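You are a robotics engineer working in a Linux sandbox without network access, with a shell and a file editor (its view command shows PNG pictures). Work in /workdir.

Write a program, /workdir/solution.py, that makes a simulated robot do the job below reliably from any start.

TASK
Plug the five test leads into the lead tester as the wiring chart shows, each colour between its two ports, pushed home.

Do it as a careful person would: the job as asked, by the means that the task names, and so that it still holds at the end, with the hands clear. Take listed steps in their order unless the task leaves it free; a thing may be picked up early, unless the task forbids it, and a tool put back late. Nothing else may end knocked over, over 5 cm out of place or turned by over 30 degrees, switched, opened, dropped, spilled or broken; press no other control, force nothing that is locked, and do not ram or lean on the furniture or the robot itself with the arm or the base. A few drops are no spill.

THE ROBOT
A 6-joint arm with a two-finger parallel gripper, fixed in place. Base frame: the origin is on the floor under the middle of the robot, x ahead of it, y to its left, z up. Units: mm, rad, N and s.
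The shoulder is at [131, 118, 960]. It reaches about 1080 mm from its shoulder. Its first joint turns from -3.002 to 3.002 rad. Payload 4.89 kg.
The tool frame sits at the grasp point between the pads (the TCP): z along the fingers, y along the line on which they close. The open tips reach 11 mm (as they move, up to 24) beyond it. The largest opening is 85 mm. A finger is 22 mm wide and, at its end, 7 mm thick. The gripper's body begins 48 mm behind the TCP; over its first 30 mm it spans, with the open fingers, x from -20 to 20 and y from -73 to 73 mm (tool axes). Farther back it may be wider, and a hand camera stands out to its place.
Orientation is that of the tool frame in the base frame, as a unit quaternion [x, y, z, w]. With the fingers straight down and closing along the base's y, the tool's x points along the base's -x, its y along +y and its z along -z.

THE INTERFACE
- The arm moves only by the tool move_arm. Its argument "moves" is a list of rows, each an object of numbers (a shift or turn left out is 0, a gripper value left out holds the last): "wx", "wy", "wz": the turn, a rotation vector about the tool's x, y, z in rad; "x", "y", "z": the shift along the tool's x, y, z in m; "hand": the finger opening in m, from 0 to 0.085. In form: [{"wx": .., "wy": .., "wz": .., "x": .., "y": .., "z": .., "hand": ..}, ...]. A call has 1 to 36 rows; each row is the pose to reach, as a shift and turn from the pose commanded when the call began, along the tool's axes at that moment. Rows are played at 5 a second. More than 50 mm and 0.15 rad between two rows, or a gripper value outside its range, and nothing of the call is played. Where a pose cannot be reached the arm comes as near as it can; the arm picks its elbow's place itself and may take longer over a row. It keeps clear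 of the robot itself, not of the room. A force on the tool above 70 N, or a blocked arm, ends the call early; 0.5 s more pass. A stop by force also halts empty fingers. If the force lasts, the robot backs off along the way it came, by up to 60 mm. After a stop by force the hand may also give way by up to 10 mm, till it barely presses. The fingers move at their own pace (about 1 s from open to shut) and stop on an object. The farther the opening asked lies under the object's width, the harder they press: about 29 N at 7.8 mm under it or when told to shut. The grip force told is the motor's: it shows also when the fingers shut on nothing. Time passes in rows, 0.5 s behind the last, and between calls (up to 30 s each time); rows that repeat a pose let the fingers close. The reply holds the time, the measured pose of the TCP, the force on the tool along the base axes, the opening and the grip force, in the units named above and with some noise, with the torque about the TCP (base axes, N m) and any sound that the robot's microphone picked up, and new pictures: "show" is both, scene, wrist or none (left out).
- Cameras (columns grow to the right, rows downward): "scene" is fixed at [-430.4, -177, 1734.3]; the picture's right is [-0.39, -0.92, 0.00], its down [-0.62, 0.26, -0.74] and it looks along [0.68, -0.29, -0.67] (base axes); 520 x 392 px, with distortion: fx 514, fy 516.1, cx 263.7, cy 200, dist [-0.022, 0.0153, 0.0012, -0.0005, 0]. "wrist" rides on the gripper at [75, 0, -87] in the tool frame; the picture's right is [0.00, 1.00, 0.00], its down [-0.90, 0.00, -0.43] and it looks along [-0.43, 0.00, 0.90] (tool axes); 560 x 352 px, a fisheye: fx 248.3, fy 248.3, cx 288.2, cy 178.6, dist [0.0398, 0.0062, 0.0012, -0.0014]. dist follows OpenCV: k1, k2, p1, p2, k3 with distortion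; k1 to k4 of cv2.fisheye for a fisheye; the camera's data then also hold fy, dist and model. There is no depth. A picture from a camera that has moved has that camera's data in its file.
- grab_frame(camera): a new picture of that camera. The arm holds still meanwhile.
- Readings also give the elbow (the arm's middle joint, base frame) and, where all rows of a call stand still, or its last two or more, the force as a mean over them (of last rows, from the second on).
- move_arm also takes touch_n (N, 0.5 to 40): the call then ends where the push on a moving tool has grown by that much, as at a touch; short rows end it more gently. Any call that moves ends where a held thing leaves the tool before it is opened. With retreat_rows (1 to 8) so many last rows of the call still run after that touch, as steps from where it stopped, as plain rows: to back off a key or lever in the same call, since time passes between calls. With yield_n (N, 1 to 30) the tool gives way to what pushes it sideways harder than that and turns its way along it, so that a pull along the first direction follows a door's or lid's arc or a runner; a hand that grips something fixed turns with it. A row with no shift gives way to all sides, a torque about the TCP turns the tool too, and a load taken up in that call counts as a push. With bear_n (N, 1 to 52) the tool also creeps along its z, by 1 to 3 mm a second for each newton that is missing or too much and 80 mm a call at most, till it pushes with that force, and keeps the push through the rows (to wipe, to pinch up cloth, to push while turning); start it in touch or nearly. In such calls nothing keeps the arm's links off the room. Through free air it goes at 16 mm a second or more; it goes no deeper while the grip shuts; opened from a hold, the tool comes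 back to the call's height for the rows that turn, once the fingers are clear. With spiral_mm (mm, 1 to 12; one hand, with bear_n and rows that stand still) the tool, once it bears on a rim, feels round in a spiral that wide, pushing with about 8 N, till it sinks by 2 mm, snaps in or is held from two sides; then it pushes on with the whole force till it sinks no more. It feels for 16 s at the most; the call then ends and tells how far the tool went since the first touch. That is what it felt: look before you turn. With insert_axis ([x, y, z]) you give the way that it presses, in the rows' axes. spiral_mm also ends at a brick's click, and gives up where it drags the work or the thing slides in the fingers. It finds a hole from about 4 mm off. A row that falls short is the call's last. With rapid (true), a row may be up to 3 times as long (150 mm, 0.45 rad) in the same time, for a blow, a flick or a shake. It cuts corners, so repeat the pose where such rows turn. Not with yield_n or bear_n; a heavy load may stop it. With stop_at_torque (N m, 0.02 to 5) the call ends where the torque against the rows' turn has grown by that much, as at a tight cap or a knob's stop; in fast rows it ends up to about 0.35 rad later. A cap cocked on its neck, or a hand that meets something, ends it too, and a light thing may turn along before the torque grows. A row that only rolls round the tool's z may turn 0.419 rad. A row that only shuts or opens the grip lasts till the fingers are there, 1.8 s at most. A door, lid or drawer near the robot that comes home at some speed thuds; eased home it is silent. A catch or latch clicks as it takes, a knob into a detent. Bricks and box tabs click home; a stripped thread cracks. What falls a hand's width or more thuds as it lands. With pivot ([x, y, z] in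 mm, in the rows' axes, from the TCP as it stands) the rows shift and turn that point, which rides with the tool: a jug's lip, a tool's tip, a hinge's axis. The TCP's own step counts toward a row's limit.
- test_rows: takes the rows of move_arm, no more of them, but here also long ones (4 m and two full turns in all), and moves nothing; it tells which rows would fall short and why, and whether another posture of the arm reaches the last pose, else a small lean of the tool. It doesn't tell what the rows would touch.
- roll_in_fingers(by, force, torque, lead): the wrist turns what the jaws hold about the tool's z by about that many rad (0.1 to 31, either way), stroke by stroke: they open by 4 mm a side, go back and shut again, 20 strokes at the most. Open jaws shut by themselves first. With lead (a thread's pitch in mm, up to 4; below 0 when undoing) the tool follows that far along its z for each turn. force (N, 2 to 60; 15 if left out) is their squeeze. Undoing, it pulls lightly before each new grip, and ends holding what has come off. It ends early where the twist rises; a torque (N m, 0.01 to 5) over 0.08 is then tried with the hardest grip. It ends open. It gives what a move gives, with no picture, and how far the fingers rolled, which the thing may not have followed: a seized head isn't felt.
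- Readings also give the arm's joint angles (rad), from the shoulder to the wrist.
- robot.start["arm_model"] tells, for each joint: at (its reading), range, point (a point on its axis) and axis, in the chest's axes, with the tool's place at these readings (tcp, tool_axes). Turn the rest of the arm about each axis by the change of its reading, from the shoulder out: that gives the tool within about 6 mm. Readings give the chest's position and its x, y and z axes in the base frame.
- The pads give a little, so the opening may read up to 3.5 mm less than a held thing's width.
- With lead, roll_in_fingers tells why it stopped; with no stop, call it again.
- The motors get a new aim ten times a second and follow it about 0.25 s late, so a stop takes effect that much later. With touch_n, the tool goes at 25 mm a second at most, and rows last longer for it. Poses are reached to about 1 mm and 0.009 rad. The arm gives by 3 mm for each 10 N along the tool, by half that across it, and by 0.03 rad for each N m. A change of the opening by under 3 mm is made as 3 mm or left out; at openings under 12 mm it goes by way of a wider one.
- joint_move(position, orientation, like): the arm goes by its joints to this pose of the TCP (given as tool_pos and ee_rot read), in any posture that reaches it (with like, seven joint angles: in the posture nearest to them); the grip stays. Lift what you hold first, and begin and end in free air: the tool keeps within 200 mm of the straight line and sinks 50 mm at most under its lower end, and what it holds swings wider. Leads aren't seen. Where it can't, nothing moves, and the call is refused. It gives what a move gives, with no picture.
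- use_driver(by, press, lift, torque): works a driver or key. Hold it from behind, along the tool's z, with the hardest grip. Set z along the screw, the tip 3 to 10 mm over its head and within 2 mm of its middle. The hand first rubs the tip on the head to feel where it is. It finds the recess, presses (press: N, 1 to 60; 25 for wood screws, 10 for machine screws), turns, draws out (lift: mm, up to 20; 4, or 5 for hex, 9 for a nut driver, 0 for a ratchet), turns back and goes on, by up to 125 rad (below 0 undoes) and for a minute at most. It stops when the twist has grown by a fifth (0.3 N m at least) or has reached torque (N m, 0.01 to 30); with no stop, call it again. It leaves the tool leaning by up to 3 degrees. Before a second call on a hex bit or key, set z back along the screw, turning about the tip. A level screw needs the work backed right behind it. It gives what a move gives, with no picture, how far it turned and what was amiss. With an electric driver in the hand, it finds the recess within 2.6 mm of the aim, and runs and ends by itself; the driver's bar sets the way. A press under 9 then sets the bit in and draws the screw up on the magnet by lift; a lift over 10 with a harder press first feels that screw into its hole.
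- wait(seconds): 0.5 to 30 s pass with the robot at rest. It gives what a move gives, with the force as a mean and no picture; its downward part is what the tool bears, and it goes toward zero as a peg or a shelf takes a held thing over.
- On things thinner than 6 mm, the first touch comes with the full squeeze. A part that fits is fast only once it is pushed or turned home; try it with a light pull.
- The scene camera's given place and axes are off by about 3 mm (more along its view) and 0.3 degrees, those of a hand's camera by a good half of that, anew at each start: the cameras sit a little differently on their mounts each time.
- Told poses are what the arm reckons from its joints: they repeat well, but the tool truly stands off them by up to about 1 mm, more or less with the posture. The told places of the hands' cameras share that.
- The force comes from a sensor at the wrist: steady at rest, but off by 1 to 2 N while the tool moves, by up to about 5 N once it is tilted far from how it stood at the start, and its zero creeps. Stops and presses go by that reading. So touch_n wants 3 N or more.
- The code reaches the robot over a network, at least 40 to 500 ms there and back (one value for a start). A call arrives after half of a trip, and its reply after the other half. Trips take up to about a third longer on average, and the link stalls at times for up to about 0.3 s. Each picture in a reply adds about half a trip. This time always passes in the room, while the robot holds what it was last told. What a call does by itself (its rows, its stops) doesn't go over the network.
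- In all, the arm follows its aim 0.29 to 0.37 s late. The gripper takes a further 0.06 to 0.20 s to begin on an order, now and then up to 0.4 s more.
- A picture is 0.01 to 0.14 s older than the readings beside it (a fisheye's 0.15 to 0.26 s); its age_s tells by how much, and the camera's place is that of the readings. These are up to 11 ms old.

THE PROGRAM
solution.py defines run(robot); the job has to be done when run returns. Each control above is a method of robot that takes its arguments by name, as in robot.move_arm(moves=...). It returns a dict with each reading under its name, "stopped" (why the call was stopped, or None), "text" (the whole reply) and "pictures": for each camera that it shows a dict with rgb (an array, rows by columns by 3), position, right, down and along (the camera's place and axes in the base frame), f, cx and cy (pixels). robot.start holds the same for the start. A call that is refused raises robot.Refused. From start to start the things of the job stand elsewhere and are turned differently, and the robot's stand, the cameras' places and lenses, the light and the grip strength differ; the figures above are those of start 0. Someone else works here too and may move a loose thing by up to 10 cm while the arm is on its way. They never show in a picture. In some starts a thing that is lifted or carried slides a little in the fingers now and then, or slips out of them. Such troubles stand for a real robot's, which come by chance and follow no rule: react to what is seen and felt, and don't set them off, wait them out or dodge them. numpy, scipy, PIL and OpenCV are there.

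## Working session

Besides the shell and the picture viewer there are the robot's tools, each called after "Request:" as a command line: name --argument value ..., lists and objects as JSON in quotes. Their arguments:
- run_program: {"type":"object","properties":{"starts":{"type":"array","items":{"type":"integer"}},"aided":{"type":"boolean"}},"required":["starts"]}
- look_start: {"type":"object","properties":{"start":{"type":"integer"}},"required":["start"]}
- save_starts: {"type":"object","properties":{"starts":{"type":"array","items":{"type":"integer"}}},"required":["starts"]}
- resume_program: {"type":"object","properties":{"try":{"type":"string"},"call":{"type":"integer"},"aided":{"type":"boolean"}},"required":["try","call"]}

Start 0 reads:
t: 0.0
tool_pos: [583.3, -157.4, 1098.1]
ee_rot: [0.001, 1.0, 0.0, 0.001]
force: [0.0, 0.0, 0.0]
torque: [0.0, 0.0, 0.0]
gripper_width: 85.3
gripper_force: 0.0
joint angles: [-0.541, 0.094, 0.0, 1.588, 1.682, 1.571, -0.538]
elbow: [97.8, -14.0, 1383.1]
chest position: [0.1, -0.1, 959.9]
chest axes: [[1.0, 0.0, 0.0], [0.0, 1.0, 0.0], [0.0, 0.0, 1.0]]
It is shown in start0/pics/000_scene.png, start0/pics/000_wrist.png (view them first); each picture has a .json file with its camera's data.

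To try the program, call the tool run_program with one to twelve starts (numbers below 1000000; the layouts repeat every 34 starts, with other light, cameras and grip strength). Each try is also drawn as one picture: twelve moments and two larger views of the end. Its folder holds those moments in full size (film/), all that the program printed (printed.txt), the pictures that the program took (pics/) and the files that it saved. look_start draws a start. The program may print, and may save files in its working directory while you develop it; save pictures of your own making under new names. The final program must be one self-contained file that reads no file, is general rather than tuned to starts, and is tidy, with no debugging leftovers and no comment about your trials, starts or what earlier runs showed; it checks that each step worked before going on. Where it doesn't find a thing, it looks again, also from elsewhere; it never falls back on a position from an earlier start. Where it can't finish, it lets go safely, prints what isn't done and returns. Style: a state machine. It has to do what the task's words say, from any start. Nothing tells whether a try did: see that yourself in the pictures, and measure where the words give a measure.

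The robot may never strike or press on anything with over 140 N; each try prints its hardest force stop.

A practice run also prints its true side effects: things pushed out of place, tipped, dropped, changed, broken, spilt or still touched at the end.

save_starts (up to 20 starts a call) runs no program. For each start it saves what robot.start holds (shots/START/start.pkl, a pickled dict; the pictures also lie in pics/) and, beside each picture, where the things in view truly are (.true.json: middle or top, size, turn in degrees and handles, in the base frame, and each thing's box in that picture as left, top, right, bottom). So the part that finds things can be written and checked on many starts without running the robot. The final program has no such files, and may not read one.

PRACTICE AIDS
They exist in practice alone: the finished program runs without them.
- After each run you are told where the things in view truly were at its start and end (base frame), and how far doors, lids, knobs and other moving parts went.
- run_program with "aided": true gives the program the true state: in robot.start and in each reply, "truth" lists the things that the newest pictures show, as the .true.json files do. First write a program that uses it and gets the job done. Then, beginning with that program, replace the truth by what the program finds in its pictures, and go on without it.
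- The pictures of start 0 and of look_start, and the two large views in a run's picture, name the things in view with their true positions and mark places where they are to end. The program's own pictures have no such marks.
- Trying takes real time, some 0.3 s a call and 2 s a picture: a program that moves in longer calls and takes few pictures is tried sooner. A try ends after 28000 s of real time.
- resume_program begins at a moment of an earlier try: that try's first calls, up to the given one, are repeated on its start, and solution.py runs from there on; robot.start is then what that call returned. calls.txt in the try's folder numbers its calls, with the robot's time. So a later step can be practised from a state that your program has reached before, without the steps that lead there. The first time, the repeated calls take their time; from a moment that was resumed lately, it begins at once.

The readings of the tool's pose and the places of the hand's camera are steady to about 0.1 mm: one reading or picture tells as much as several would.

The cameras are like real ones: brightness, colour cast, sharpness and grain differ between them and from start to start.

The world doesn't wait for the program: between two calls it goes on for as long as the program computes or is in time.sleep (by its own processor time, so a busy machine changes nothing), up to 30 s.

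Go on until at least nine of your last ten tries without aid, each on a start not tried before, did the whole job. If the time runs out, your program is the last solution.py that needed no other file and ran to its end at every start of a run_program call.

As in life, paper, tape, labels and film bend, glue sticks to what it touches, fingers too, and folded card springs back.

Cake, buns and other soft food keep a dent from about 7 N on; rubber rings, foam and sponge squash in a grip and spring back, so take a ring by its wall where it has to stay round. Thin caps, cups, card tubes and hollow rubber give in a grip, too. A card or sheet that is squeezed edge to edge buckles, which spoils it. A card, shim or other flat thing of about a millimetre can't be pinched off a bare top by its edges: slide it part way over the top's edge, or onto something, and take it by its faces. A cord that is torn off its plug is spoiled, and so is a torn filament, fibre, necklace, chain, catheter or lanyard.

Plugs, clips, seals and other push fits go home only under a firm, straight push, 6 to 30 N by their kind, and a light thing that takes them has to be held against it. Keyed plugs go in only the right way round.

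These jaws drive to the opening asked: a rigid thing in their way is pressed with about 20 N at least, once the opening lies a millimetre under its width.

```bash
cd /workdir; ls -laR . | head -50; cat start0/pics/*.json; nproc; free -g; python3 -c "import cv2, scipy, numpy; print(cv2.__version__, scipy.__version__, numpy.__version__)"
```

```text
.:
total 16
drwxr-xr-x  4 agent agent 4096 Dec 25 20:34 .
drwxr-xr-x 22 root  root  4096 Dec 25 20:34 ..
drwxr-xr-x  2 agent agent 4096 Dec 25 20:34 pics
drwxr-xr-x  3 agent agent 4096 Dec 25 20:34 start0

./pics:
total 8
drwxr-xr-x 2 agent agent 4096 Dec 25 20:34 .
drwxr-xr-x 4 agent agent 4096 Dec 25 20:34 ..

./start0:
total 12
drwxr-xr-x 3 agent agent 4096 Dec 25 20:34 .
drwxr-xr-x 4 agent agent 4096 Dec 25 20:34 ..
drwxr-xr-x 2 agent agent 4096 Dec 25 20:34 pics

./start0/pics:
total 544
drwxr-xr-x 2 agent agent   4096 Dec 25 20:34 .
drwxr-xr-x 3 agent agent   4096 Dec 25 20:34 ..
-rw-r--r-- 1 agent agent    277 Jan  1  1970 000_scene.json
-rw-r--r-- 1 agent agent 285169 Jan  1  1970 000_scene.png
-rw-r--r-- 1 agent agent    269 Jan  1  1970 000_wrist.json
-rw-r--r-- 1 agent agent 251871 Jan  1  1970 000_wrist.png
{"position": [-430.4, -177.0, 1734.3], "right": [-0.3856, -0.9227, 0.0], "down": [-0.6182, 0.2584, -0.7423], "along": [0.6849, -0.2862, -0.6701], "f": 514.0, "cx": 263.7, "cy": 200.0, "fy": 516.1, "dist": [-0.022, 0.0153, 0.0012, -0.0005, 0], "model": "radial", "age_s": 0.107}{"position": [507.5, -157.7, 1184.5], "right": [0.002, 1.0, 0.0013], "down": [0.9023, -0.0024, 0.4311], "along": [0.4311, 0.0004, -0.9023], "f": 248.3, "cx": 288.2, "cy": 178.6, "fy": 248.3, "dist": [0.0398, 0.0062, 0.0012, -0.0014], "model": "fisheye", "age_s": 0.232}2
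               total        used        free      shared  buff/cache   available
Mem:               3           0           3           0           0           3
Swap:              0           0           0
4.12.0 1.16.1 2.3.5
```

View /workdir/start0/pics/000_scene.png

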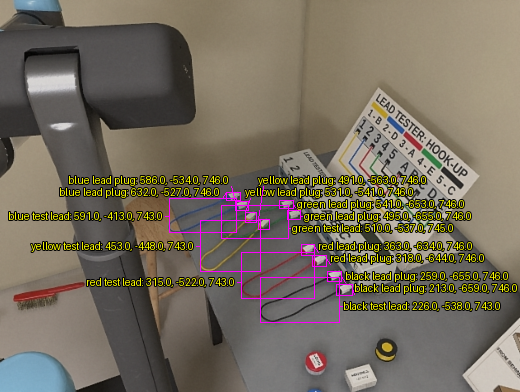

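View /workdir/start0/pics/000_wrist.png

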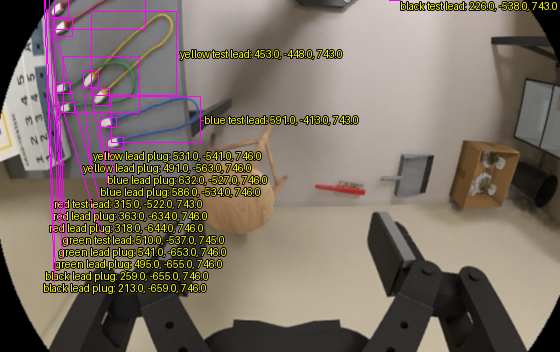

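Request:
save_starts --starts '[0,1,2,3,4,5,6,7,8,9,10,11,12,13,14,15,16,17,18,19]'

```text
shots/0: start.pkl, pics/000_scene.true.json, pics/000_wrist.true.json
shots/1: start.pkl, pics/000_scene.true.json, pics/000_wrist.true.json
shots/2: start.pkl, pics/000_scene.true.json, pics/000_wrist.true.json
shots/3: start.pkl, pics/000_scene.true.json, pics/000_wrist.true.json
shots/4: start.pkl, pics/000_scene.true.json, pics/000_wrist.true.json
shots/5: start.pkl, pics/000_scene.true.json, pics/000_wrist.true.json
shots/6: start.pkl, pics/000_scene.true.json, pics/000_wrist.true.json
shots/7: start.pkl, pics/000_scene.true.json, pics/000_wrist.true.json
shots/8: start.pkl, pics/000_scene.true.json, pics/000_wrist.true.json
shots/9: start.pkl, pics/000_scene.true.json, pics/000_wrist.true.json
shots/10: start.pkl, pics/000_scene.true.json, pics/000_wrist.true.json
shots/11: start.pkl, pics/000_scene.true.json, pics/000_wrist.true.json
shots/12: start.pkl, pics/000_scene.true.json, pics/000_wrist.true.json
shots/13: start.pkl, pics/000_scene.true.json, pics/000_wrist.true.json
shots/14: start.pkl, pics/000_scene.true.json, pics/000_wrist.true.json
shots/15: start.pkl, pics/000_scene.true.json, pics/000_wrist.true.json
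shots/16: start.pkl, pics/000_scene.true.json, pics/000_wrist.true.json
shots/17: start.pkl, pics/000_scene.true.json, pics/000_wrist.true.json
shots/18: start.pkl, pics/000_scene.true.json, pics/000_wrist.true.json
shots/19: start.pkl, pics/000_scene.true.json, pics/000_wrist.true.json
```

Request:
look_start --start 1

```text
t: 0.0
tool_pos: [48.4, -459.7, 1056.6]
ee_rot: [0.0, 1.0, 0.001, -0.001]
force: [0.0, 0.0, 0.0]
torque: [0.0, 0.0, 0.0]
gripper_width: 85.2
gripper_force: 0.0
joint angles: [-1.892, -0.101, 0.0, 1.887, 1.785, 1.573, -1.892]
elbow: [79.9, 38.1, 1382.9]
chest position: [-0.2, 0.0, 960.1]
chest axes: [[1.0, 0.0, 0.0], [0.0, 1.0, 0.0], [0.0, 0.0, 1.0]]
pictures: runs/002_start1/pics/000_scene.png, runs/002_start1/pics/000_wrist.png
```

```bash
cd /workdir; ls shots/0 shots/0/pics; cat shots/0/pics/000_scene.true.json; echo; python3 -c "
import pickle
d=pickle.load(open('shots/0/start.pkl','rb'))
for k,v in d.items():
    if k=='pictures':
        for c,p in v.items():
            print(c,{a:(b.shape if a=='rgb' else b) for a,b in p.items()})
    else: print(k,repr(v))
"
```

```text
shots/0:
pics
start.pkl

shots/0/pics:
000_scene.json
000_scene.png
000_scene.true.json
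000_wrist.json
000_wrist.png
000_wrist.true.json
{"time_s": 0.0, "things": [{"name": "yellow test lead", "centre": [453.0, -448.0, 743.0], "corners": [[426.0, -363.0, 742.0], [397.0, -376.0, 742.0], [483.0, -549.0, 746.0], [523.0, -527.0, 746.0]], "top_z": 746.0, "box": [200, 220, 260, 271]}, {"name": "yellow lead plug", "centre": [531.0, -541.0, 746.0], "size": [15.0, 12.0, 37.0], "yaw": -151.0, "tilt": 90, "foot_top_z": [740.0, 752.0], "box": [245, 212, 256, 222]}, {"name": "yellow lead plug", "centre": [491.0, -563.0, 746.0], "size": [15.0, 12.0, 37.0], "yaw": -151.0, "tilt": 90, "foot_top_z": [740.0, 752.0], "box": [258, 219, 269, 229]}, {"name": "blue test lead", "centre": [591.0, -413.0, 743.0], "corners": [[596.0, -330.0, 742.0], [561.0, -331.0, 742.0], [584.0, -518.0, 746.0], [629.0, -511.0, 746.0]], "top_z": 746.0, "box": [169, 198, 236, 232]}, {"name": "blue lead plug", "centre": [632.0, -527.0, 746.0], "size": [15.0, 12.0, 37.0], "yaw": -171.0, "tilt": 90, "foot_top_z": [740.0, 752.0], "box": [226, 192, 240, 200]}, {"name": "blue lead plug", "centre": [586.0, -534.0, 746.0], "size": [15.0, 12.0, 37.0], "yaw": -171.0, "tilt": 90, "foot_top_z": [740.0, 752.0], "box": [235, 201, 248, 210]}, {"name": "red test lead", "centre": [315.0, -522.0, 743.0], "corners": [[314.0, -433.0, 742.0], [279.0, -446.0, 742.0], [315.0, -628.0, 746.0], [360.0, -618.0, 746.0]], "top_z": 746.0, "box": [241, 252, 314, 298]}, {"name": "red lead plug", "centre": [363.0, -634.0, 746.0], "size": [15.0, 12.0, 37.0], "yaw": -168.0, "tilt": 90, "foot_top_z": [740.0, 752.0], "box": [301, 244, 314, 255]}, {"name": "red lead plug", "centre": [318.0, -644.0, 746.0], "size": [15.0, 12.0, 37.0], "yaw": -168.0, "tilt": 90, "foot_top_z": [740.0, 752.0], "box": [312, 255, 326, 266]}, {"name": "green test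 lead", "centre": [510.0, -537.0, 745.0], "corners": [[535.0, -462.0, 742.0], [480.0, -463.0, 747.0], [494.0, -639.0, 746.0], [540.0, -637.0, 746.0]], "top_z": 748.0, "box": [221, 205, 288, 238]}, {"name": "green lead plug", "centre": [541.0, -653.0, 746.0], "size": [15.0, 12.0, 37.0], "yaw": -177.0, "tilt": 90, "foot_top_z": [740.0, 752.0], "box": [279, 200, 293, 208]}, {"name": "green lead plug", "centre": [495.0, -655.0, 746.0], "size": [15.0, 12.0, 37.0], "yaw": -177.0, "tilt": 90, "foot_top_z": [740.0, 752.0], "box": [287, 210, 300, 219]}, {"name": "black test lead", "centre": [226.0, -538.0, 743.0], "corners": [[240.0, -452.0, 742.0], [200.0, -458.0, 742.0], [212.0, -642.0, 746.0], [258.0, -638.0, 746.0]], "top_z": 746.0, "box": [260, 277, 339, 322]}, {"name": "black lead plug", "centre": [259.0, -655.0, 746.0], "size": [15.0, 12.0, 37.0], "yaw": -175.0, "tilt": 90, "foot_top_z": [740.0, 752.0], "box": [327, 271, 341, 281]}, {"name": "black lead plug", "centre": [213.0, -659.0, 746.0], "size": [15.0, 12.0, 37.0], "yaw": -175.0, "tilt": 90, "foot_top_z": [740.0, 752.0], "box": [336, 284, 352, 295]}]}
stopped None
text 't: 0.0\ntool_pos: [583.3, -157.4, 1098.1]\nee_rot: [0.001, 1.0, 0.0, 0.001]\nforce: [0.0, 0.0, 0.0]\ntorque: [0.0, 0.0, 0.0]\ngripper_width: 85.3\ngripper_force: 0.0\njoint angles: [-0.541, 0.094, 0.0, 1.588, 1.682, 1.571, -0.538]\nelbow: [97.8, -14.0, 1383.1]\nchest position: [0.1, -0.1, 959.9]\nchest axes: [[1.0, 0.0, 0.0], [0.0, 1.0, 0.0], [0.0, 0.0, 1.0]]'
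t 0.0
tool_pos [583.3, -157.4, 1098.1]
ee_rot [0.001, 1.0, 0.0, 0.001]
force [0.0, 0.0, 0.0]
torque [0.0, 0.0, 0.0]
gripper_width 85.3
gripper_force 0.0
joint angles [-0.541, 0.094, 0.0, 1.588, 1.682, 1.571, -0.538]
elbow [97.8, -14.0, 1383.1]
chest position [0.1, -0.1, 959.9]
chest axes [[1.0, 0.0, 0.0], [0.0, 1.0, 0.0], [0.0, 0.0, 1.0]]
scene {'position': array([-430.4, -177. , 1734.3]), 'right': array([-0.3856, -0.9227,  0.    ]), 'down': array([-0.6182,  0.2584, -0.7423]), 'along': array([ 0.6849, -0.2862, -0.6701]), 'f': 514.0, 'cx': 263.7, 'cy': 200.0, 'fy': 516.1, 'dist': array([-0.022 ,  0.0153,  0.0012, -0.0005,  0.    ]), 'model': 'radial', 'age_s': 0.107, 'rgb': (392, 520, 3)}
wrist {'position': array([ 507.5, -157.7, 1184.5]), 'right': array([0.002 , 1.    , 0.0013]), 'down': array([ 0.9023, -0.0024,  0.4311]), 'along': array([ 4.311e-01,  4.000e-04, -9.023e-01]), 'f': 248.3, 'cx': 288.2, 'cy': 178.6, 'fy': 248.3, 'dist': array([ 0.0398,  0.0062,  0.0012, -0.0014]), 'model': 'fisheye', 'age_s': 0.232, 'rgb': (352, 560, 3)}
arm_model {'at': [-0.54035, 0.09355, 0.0, 1.58755, 1.68232, 1.5701, -0.53843], 'range': [[-2.96706, 2.96706], [-1.65806, 1.95477], [0.0, 0.0], [0.03491, 2.86234], [-1.15192, 4.76475], [-2.96706, 2.96706], [-3.05433, 3.05433]], 'point': [[60.0, 0.0, 0.0], [131.0, 118.3, 0.0], [131.0, 118.3, 0.0], [97.6, -14.4, 423.1], [431.7, -214.9, 380.0], [497.1, -106.0, 380.0], [583.0, -157.4, 280.1]], 'axis': [[0.0, 0.0, 1.0], [0.5145, 0.8575, 0.0], [0.0, 0.0, 0.0], [0.5145, 0.8575, 0.0], [-0.5145, -0.8575, 0.0], [-0.8575, 0.5145, -0.0012], [0.0014, -0.0001, -1.0]], 'slides': [False, False, False, False, False, False, False], 'tcp': [583.2, -157.4, 138.1], 'tool_axes': [[-1.0, 0.002, -0.0014], [0.002, 1.0, -0.0001], [0.0014, -0.0001, -1.0]]}
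```

View /workdir/runs/002_start1/pics/000_scene.png

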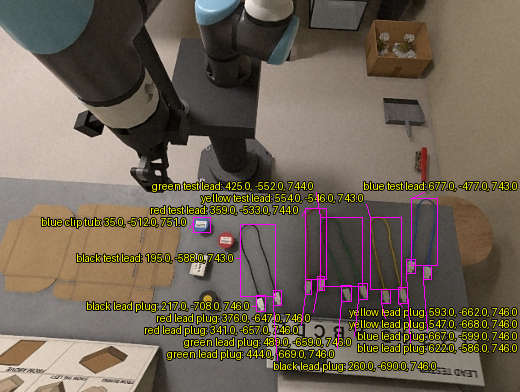

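Request:
save_starts --starts '[20,21,22,23,24,25,26,27,28,29,30,31,32,33]'

```text
shots/20: start.pkl, pics/000_scene.true.json, pics/000_wrist.true.json
shots/21: start.pkl, pics/000_scene.true.json, pics/000_wrist.true.json
shots/22: start.pkl, pics/000_scene.true.json, pics/000_wrist.true.json
shots/23: start.pkl, pics/000_scene.true.json, pics/000_wrist.true.json
shots/24: start.pkl, pics/000_scene.true.json, pics/000_wrist.true.json
shots/25: start.pkl, pics/000_scene.true.json, pics/000_wrist.true.json
shots/26: start.pkl, pics/000_scene.true.json, pics/000_wrist.true.json
shots/27: start.pkl, pics/000_scene.true.json, pics/000_wrist.true.json
shots/28: start.pkl, pics/000_scene.true.json, pics/000_wrist.true.json
shots/29: start.pkl, pics/000_scene.true.json, pics/000_wrist.true.json
shots/30: start.pkl, pics/000_scene.true.json, pics/000_wrist.true.json
shots/31: start.pkl, pics/000_scene.true.json, pics/000_wrist.true.json
shots/32: start.pkl, pics/000_scene.true.json, pics/000_wrist.true.json
shots/33: start.pkl, pics/000_scene.true.json, pics/000_wrist.true.json
```

```bash
cd /workdir; mkdir -p tmp; cat > tmp/mont.py <<'E'
import pickle,numpy as np,cv2
for k in range(3):
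    ims=[]
    for s in range(k*12,k*12+12):
        if s<34:
            d=pickle.load(open(f'shots/{s}/start.pkl','rb'))
            im=d['pictures']['scene']['rgb'][:,:,::-1].copy()
            im=cv2.resize(im,(520,392))
            cv2.putText(im,str(s),(5,25),0,1,(0,255,255),2)
        else: im=np.zeros((392,520,3),np.uint8)
        ims.append(im)
    cv2.imwrite(f'tmp/m{k}.png',np.vstack([np.hstack(ims[i*4:i*4+4]) for i in range(3)]))
import json
for s in range(34):
    d=pickle.load(open(f'shots/{s}/start.pkl','rb'))
    sc=d['pictures']['scene'];w=d['pictures']['wrist']
    t=json.load(open(f'shots/{s}/pics/000_scene.true.json'))['things']
    P=np.array([x['centre'] for x in t if 'plug' in x['name']])
    Y=[x['yaw'] for x in t if 'plug' in x['name']]
    print(s,d['tool_pos'],d['chest position'],sc['position'],sc['rgb'].shape,w['rgb'].shape,w['f'],w['model'],len(P),P.min(0) if len(P) else '',P.max(0) if len(P) else '',Y[::2],[x['name'] for x in t if 'lead' not in x['name'] or 'tester' in x['name']])
E
python3 tmp/mont.py
```

```text
0 [583.3, -157.4, 1098.1] [0.1, -0.1, 959.9] [-430.4 -177.  1734.3] (392, 520, 3) (352, 560, 3) 248.3 fisheye 10 [ 213. -659.  746.] [ 632. -527.  746.] [-151.0, -171.0, -168.0, -177.0, -175.0] []
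1 [48.4, -459.7, 1056.6] [-0.2, 0.0, 960.1] [ 220.  -650.  1453.2] (392, 520, 3) (352, 560, 3) 248.3 fisheye 10 [ 217. -708.  746.] [ 667. -586.  746.] [-172.0, 164.0, 179.0, -161.0, -158.0] ['blue clip tub']
2 [470.5, -63.0, 1033.5] [-0.0, 0.2, 959.9] [1212.7 -355.4 1511.2] (392, 520, 3) (352, 560, 3) 248.3 fisheye 10 [ 301. -564.  746.] [ 829. -491.  746.] [162.0, 162.0, -169.0, 153.0, -174.0] []
3 [107.2, -478.5, 1073.8] [-0.0, -0.1, 959.9] [-334.6 -379.  1349. ] (392, 520, 3) (352, 560, 3) 248.3 fisheye 10 [ 113. -613.  746.] [ 641. -531.  747.] [-160.0, -176.0, 41.0, 179.0, 153.0] ['red lock tub']
4 [189.0, -616.9, 1062.2] [-0.0, -0.1, 960.0] [-369.4 -298.3 1093.8] (392, 520, 3) (352, 560, 3) 248.3 fisheye 10 [ 192. -609.  746.] [ 667. -553.  746.] [158.0, -155.0, 171.0, 175.0, -150.0] ['wire spool']
5 [572.0, -202.3, 1113.1] [0.1, 0.0, 959.8] [-201.4 -475.7 1468. ] (392, 520, 3) (352, 560, 3) 248.3 fisheye 10 [ 247. -712.  746.] [ 711. -627.  746.] [159.0, -155.0, 145.0, -166.0, 150.0] []
6 [454.2, -47.4, 1023.4] [0.0, -0.1, 960.0] [1116.9 -125.2 1581.1] (392, 520, 3) (352, 560, 3) 248.3 fisheye 10 [ 326. -581.  746.] [ 719. -470.  746.] [164.0, -173.0, -171.0, 159.0, 161.0] []
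7 [208.3, -468.9, 1052.2] [-0.1, -0.0, 960.0] [1142.8 -357.3 1379.3] (392, 520, 3) (352, 560, 3) 248.3 fisheye 10 [ 198. -609.  746.] [ 602. -513.  746.] [-179.0, 172.0, -172.0, 171.0, -167.0] ['red lock tub']
8 [363.7, -290.0, 1042.1] [0.1, -0.1, 960.1] [  -8.5 -331.6 1574.3] (392, 520, 3) (352, 560, 3) 248.3 fisheye 10 [ 357. -661.  746.] [ 687. -515.  746.] [157.0, 157.0, 156.0, -169.0, 176.0] ['red lock tub']
9 [341.1, -494.0, 1044.9] [0.3, 0.1, 960.0] [  50.  -500.  1293.2] (392, 520, 3) (352, 560, 3) 248.3 fisheye 10 [ 147. -589.  746.] [ 524. -442.  746.] [-171.0, 171.0, -172.0, -166.0, -160.0] ['wiring chart']
10 [260.8, -446.0, 1092.1] [0.2, 0.0, 960.1] [ 970.3 -343.9 1571.9] (392, 520, 3) (352, 560, 3) 248.3 fisheye 10 [ 251. -631.  746.] [ 688. -589.  746.] [-176.0, 152.0, -174.0, -171.0, 167.0] ['red lock tub']
11 [-24.3, -535.8, 1097.3] [-0.0, 0.0, 960.1] [ 677.8 -360.1 1747.6] (392, 520, 3) (352, 560, 3) 248.3 fisheye 10 [ 257. -648.  746.] [ 731. -555.  746.] [172.0, 167.0, 178.0, -178.0, 163.0] ['housing carton']
12 [505.5, -212.0, 1087.8] [-0.1, -0.1, 960.0] [-285.2 -374.7 1352. ] (392, 520, 3) (352, 560, 3) 248.3 fisheye 10 [ 178. -663.  746.] [ 662. -555.  746.] [-173.0, -160.0, -178.0, 169.0, 151.0] []
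13 [500.2, -224.4, 1049.6] [0.3, 0.0, 960.2] [-239.1 -404.3 1279.6] (392, 520, 3) (352, 560, 3) 248.3 fisheye 10 [ 283. -635.  746.] [ 750. -572.  746.] [166.0, -165.0, -170.0, -177.0, 168.0] []
14 [384.8, -450.3, 1108.2] [0.1, 0.1, 960.1] [ 400.   500.  1293.2] (392, 520, 3) (352, 560, 3) 248.3 fisheye 10 [ 281. -601.  746.] [ 714. -492.  746.] [177.0, -177.0, 174.0, 178.0, -152.0] []
15 [457.9, -66.8, 1059.5] [-0.1, 0.0, 960.2] [-280.7 -229.2 1248.9] (392, 520, 3) (352, 560, 3) 248.3 fisheye 10 [ 304. -560.  746.] [ 786. -449.  746.] [160.0, 179.0, -179.0, -164.0, -162.0] []
16 [291.7, -382.8, 1059.3] [-0.2, -0.0, 959.8] [  50.  -650.  1453.2] (392, 520, 3) (352, 560, 3) 248.3 fisheye 10 [ 273. -570.  746.] [ 750. -435.  746.] [172.0, 153.0, -173.0, -158.0, -160.0] ['red lock tub']
17 [413.1, -127.3, 1089.4] [-0.2, -0.0, 960.0] [ 220.  -500.  1453.2] (392, 520, 3) (352, 560, 3) 248.3 fisheye 10 [ 193. -705.  746.] [ 669. -608.  747.] [156.0, -152.0, -141.0, -166.0, 169.0] []
18 [217.0, -387.6, 1087.4] [0.1, -0.0, 960.1] [  50.  -500.  1293.2] (392, 520, 3) (352, 560, 3) 248.3 fisheye 10 [ 212. -600.  746.] [ 706. -497.  746.] [171.0, 171.0, 173.0, 162.0, -161.0] ['red lock tub']
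19 [251.0, -434.0, 1081.7] [-0.0, -0.0, 960.0] [-409.5 -442.3 1240.6] (392, 520, 3) (352, 560, 3) 248.3 fisheye 10 [ 140. -663.  746.] [ 584. -573.  746.] [173.0, 170.0, -171.0, -168.0, -160.0] ['red lock tub']
20 [390.0, -229.2, 1051.1] [-0.1, 0.0, 960.0] [ 902.3 -265.5 1603.9] (392, 520, 3) (352, 560, 3) 248.3 fisheye 10 [ 247. -661.  746.] [ 700. -557.  746.] [176.0, -165.0, 168.0, 174.0, 170.0] []
21 [230.5, -440.4, 1119.4] [-0.1, 0.1, 960.1] [-248.9 -311.5 1230.3] (392, 520, 3) (352, 560, 3) 248.3 fisheye 10 [ 298. -539.  746.] [ 737. -445.  747.] [-149.0, -170.0, 158.0, -144.0, 172.0] ['red lock tub']
22 [617.1, -101.2, 1072.3] [0.0, 0.0, 960.0] [-779.4  -87.9 1987.1] (392, 520, 3) (352, 560, 3) 248.3 fisheye 10 [ 183. -710.  746.] [ 658. -617.  746.] [-172.0, 141.0, -146.0, 173.0, 161.0] []
23 [-97.0, -770.1, 1041.7] [0.2, 0.1, 960.0] [ 355.4 -276.2 1754.1] (392, 520, 3) (352, 560, 3) 248.3 fisheye 10 [ 169. -710.  746.] [ 571. -596.  746.] [177.0, -163.0, -180.0, -173.0, -158.0] ['wire spool']
24 [212.2, -552.9, 1114.4] [0.1, -0.1, 959.9] [ 400.  -650.  1453.2] (392, 520, 3) (352, 560, 3) 248.3 fisheye 10 [ 177. -697.  746.] [ 685. -605.  746.] [162.0, 162.0, -169.0, 176.0, -178.0] ['red lock tub']
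25 [294.6, -554.8, 1112.4] [-0.2, 0.0, 960.0] [-328.3 -415.8 1058.7] (392, 520, 3) (352, 560, 3) 248.3 fisheye 10 [ 287. -679.  746.] [ 706. -590.  746.] [156.0, 156.0, 154.0, -167.0, 177.0] ['red lock tub']
26 [19.9, -540.1, 1098.8] [-0.0, -0.1, 959.9] [ 459.5 -218.7 1736.4] (392, 520, 3) (352, 560, 3) 248.3 fisheye 10 [ 212. -658.  746.] [ 615. -503.  746.] [175.0, -145.0, -166.0, -178.0, -168.0] ['housing carton']
27 [143.4, -578.8, 1103.5] [0.0, -0.1, 960.0] [-330.2 -404.3 1197.6] (392, 520, 3) (352, 560, 3) 248.3 fisheye 10 [ 201. -665.  746.] [ 681. -525.  746.] [160.0, 145.0, -162.0, 175.0, -166.0] ['red lock tub']
28 [598.7, -242.1, 1111.1] [-0.1, 0.0, 959.8] [-442.1 -252.2 1079. ] (392, 520, 3) (352, 560, 3) 248.3 fisheye 10 [ 131. -663.  746.] [ 605. -574.  746.] [-156.0, -177.0, -166.0, -165.0, -150.0] []
29 [168.1, -460.1, 1020.7] [-0.0, -0.1, 960.0] [-262.5 -143.4 1100.6] (392, 520, 3) (352, 560, 3) 248.3 fisheye 10 [ 218. -662.  746.] [ 710. -565.  746.] [-172.0, 144.0, 165.0, 169.0, -167.0] ['red lock tub']
30 [10.8, -464.7, 1044.4] [-0.1, 0.0, 960.1] [ 982.7   53.7 1858.3] (392, 520, 3) (352, 560, 3) 248.3 fisheye 10 [ 275. -606.  746.] [ 724. -519.  746.] [-167.0, 171.0, -179.0, -178.0, -179.0] ['blue clip tub']
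31 [372.7, -475.6, 1045.7] [-0.1, 0.1, 960.0] [ 946.2 -347.9 1605.8] (392, 520, 3) (352, 560, 3) 248.3 fisheye 10 [ 237. -604.  746.] [ 675. -467.  746.] [-167.0, -174.0, -177.0, 152.0, -179.0] ['red lock tub']
32 [563.7, -124.1, 1095.9] [-0.1, 0.1, 960.0] [1002.7 -228.8 1609.2] (392, 520, 3) (352, 560, 3) 248.3 fisheye 10 [ 283. -713.  746.] [ 683. -581.  746.] [179.0, 145.0, 164.0, 173.0, -160.0] []
33 [429.9, -294.1, 1082.9] [0.2, -0.1, 960.0] [1135.5 -419.5 1487.6] (392, 520, 3) (352, 560, 3) 248.3 fisheye 10 [ 338. -652.  746.] [ 779. -523.  746.] [-171.0, -178.0, -178.0, -174.0, -153.0] []
```

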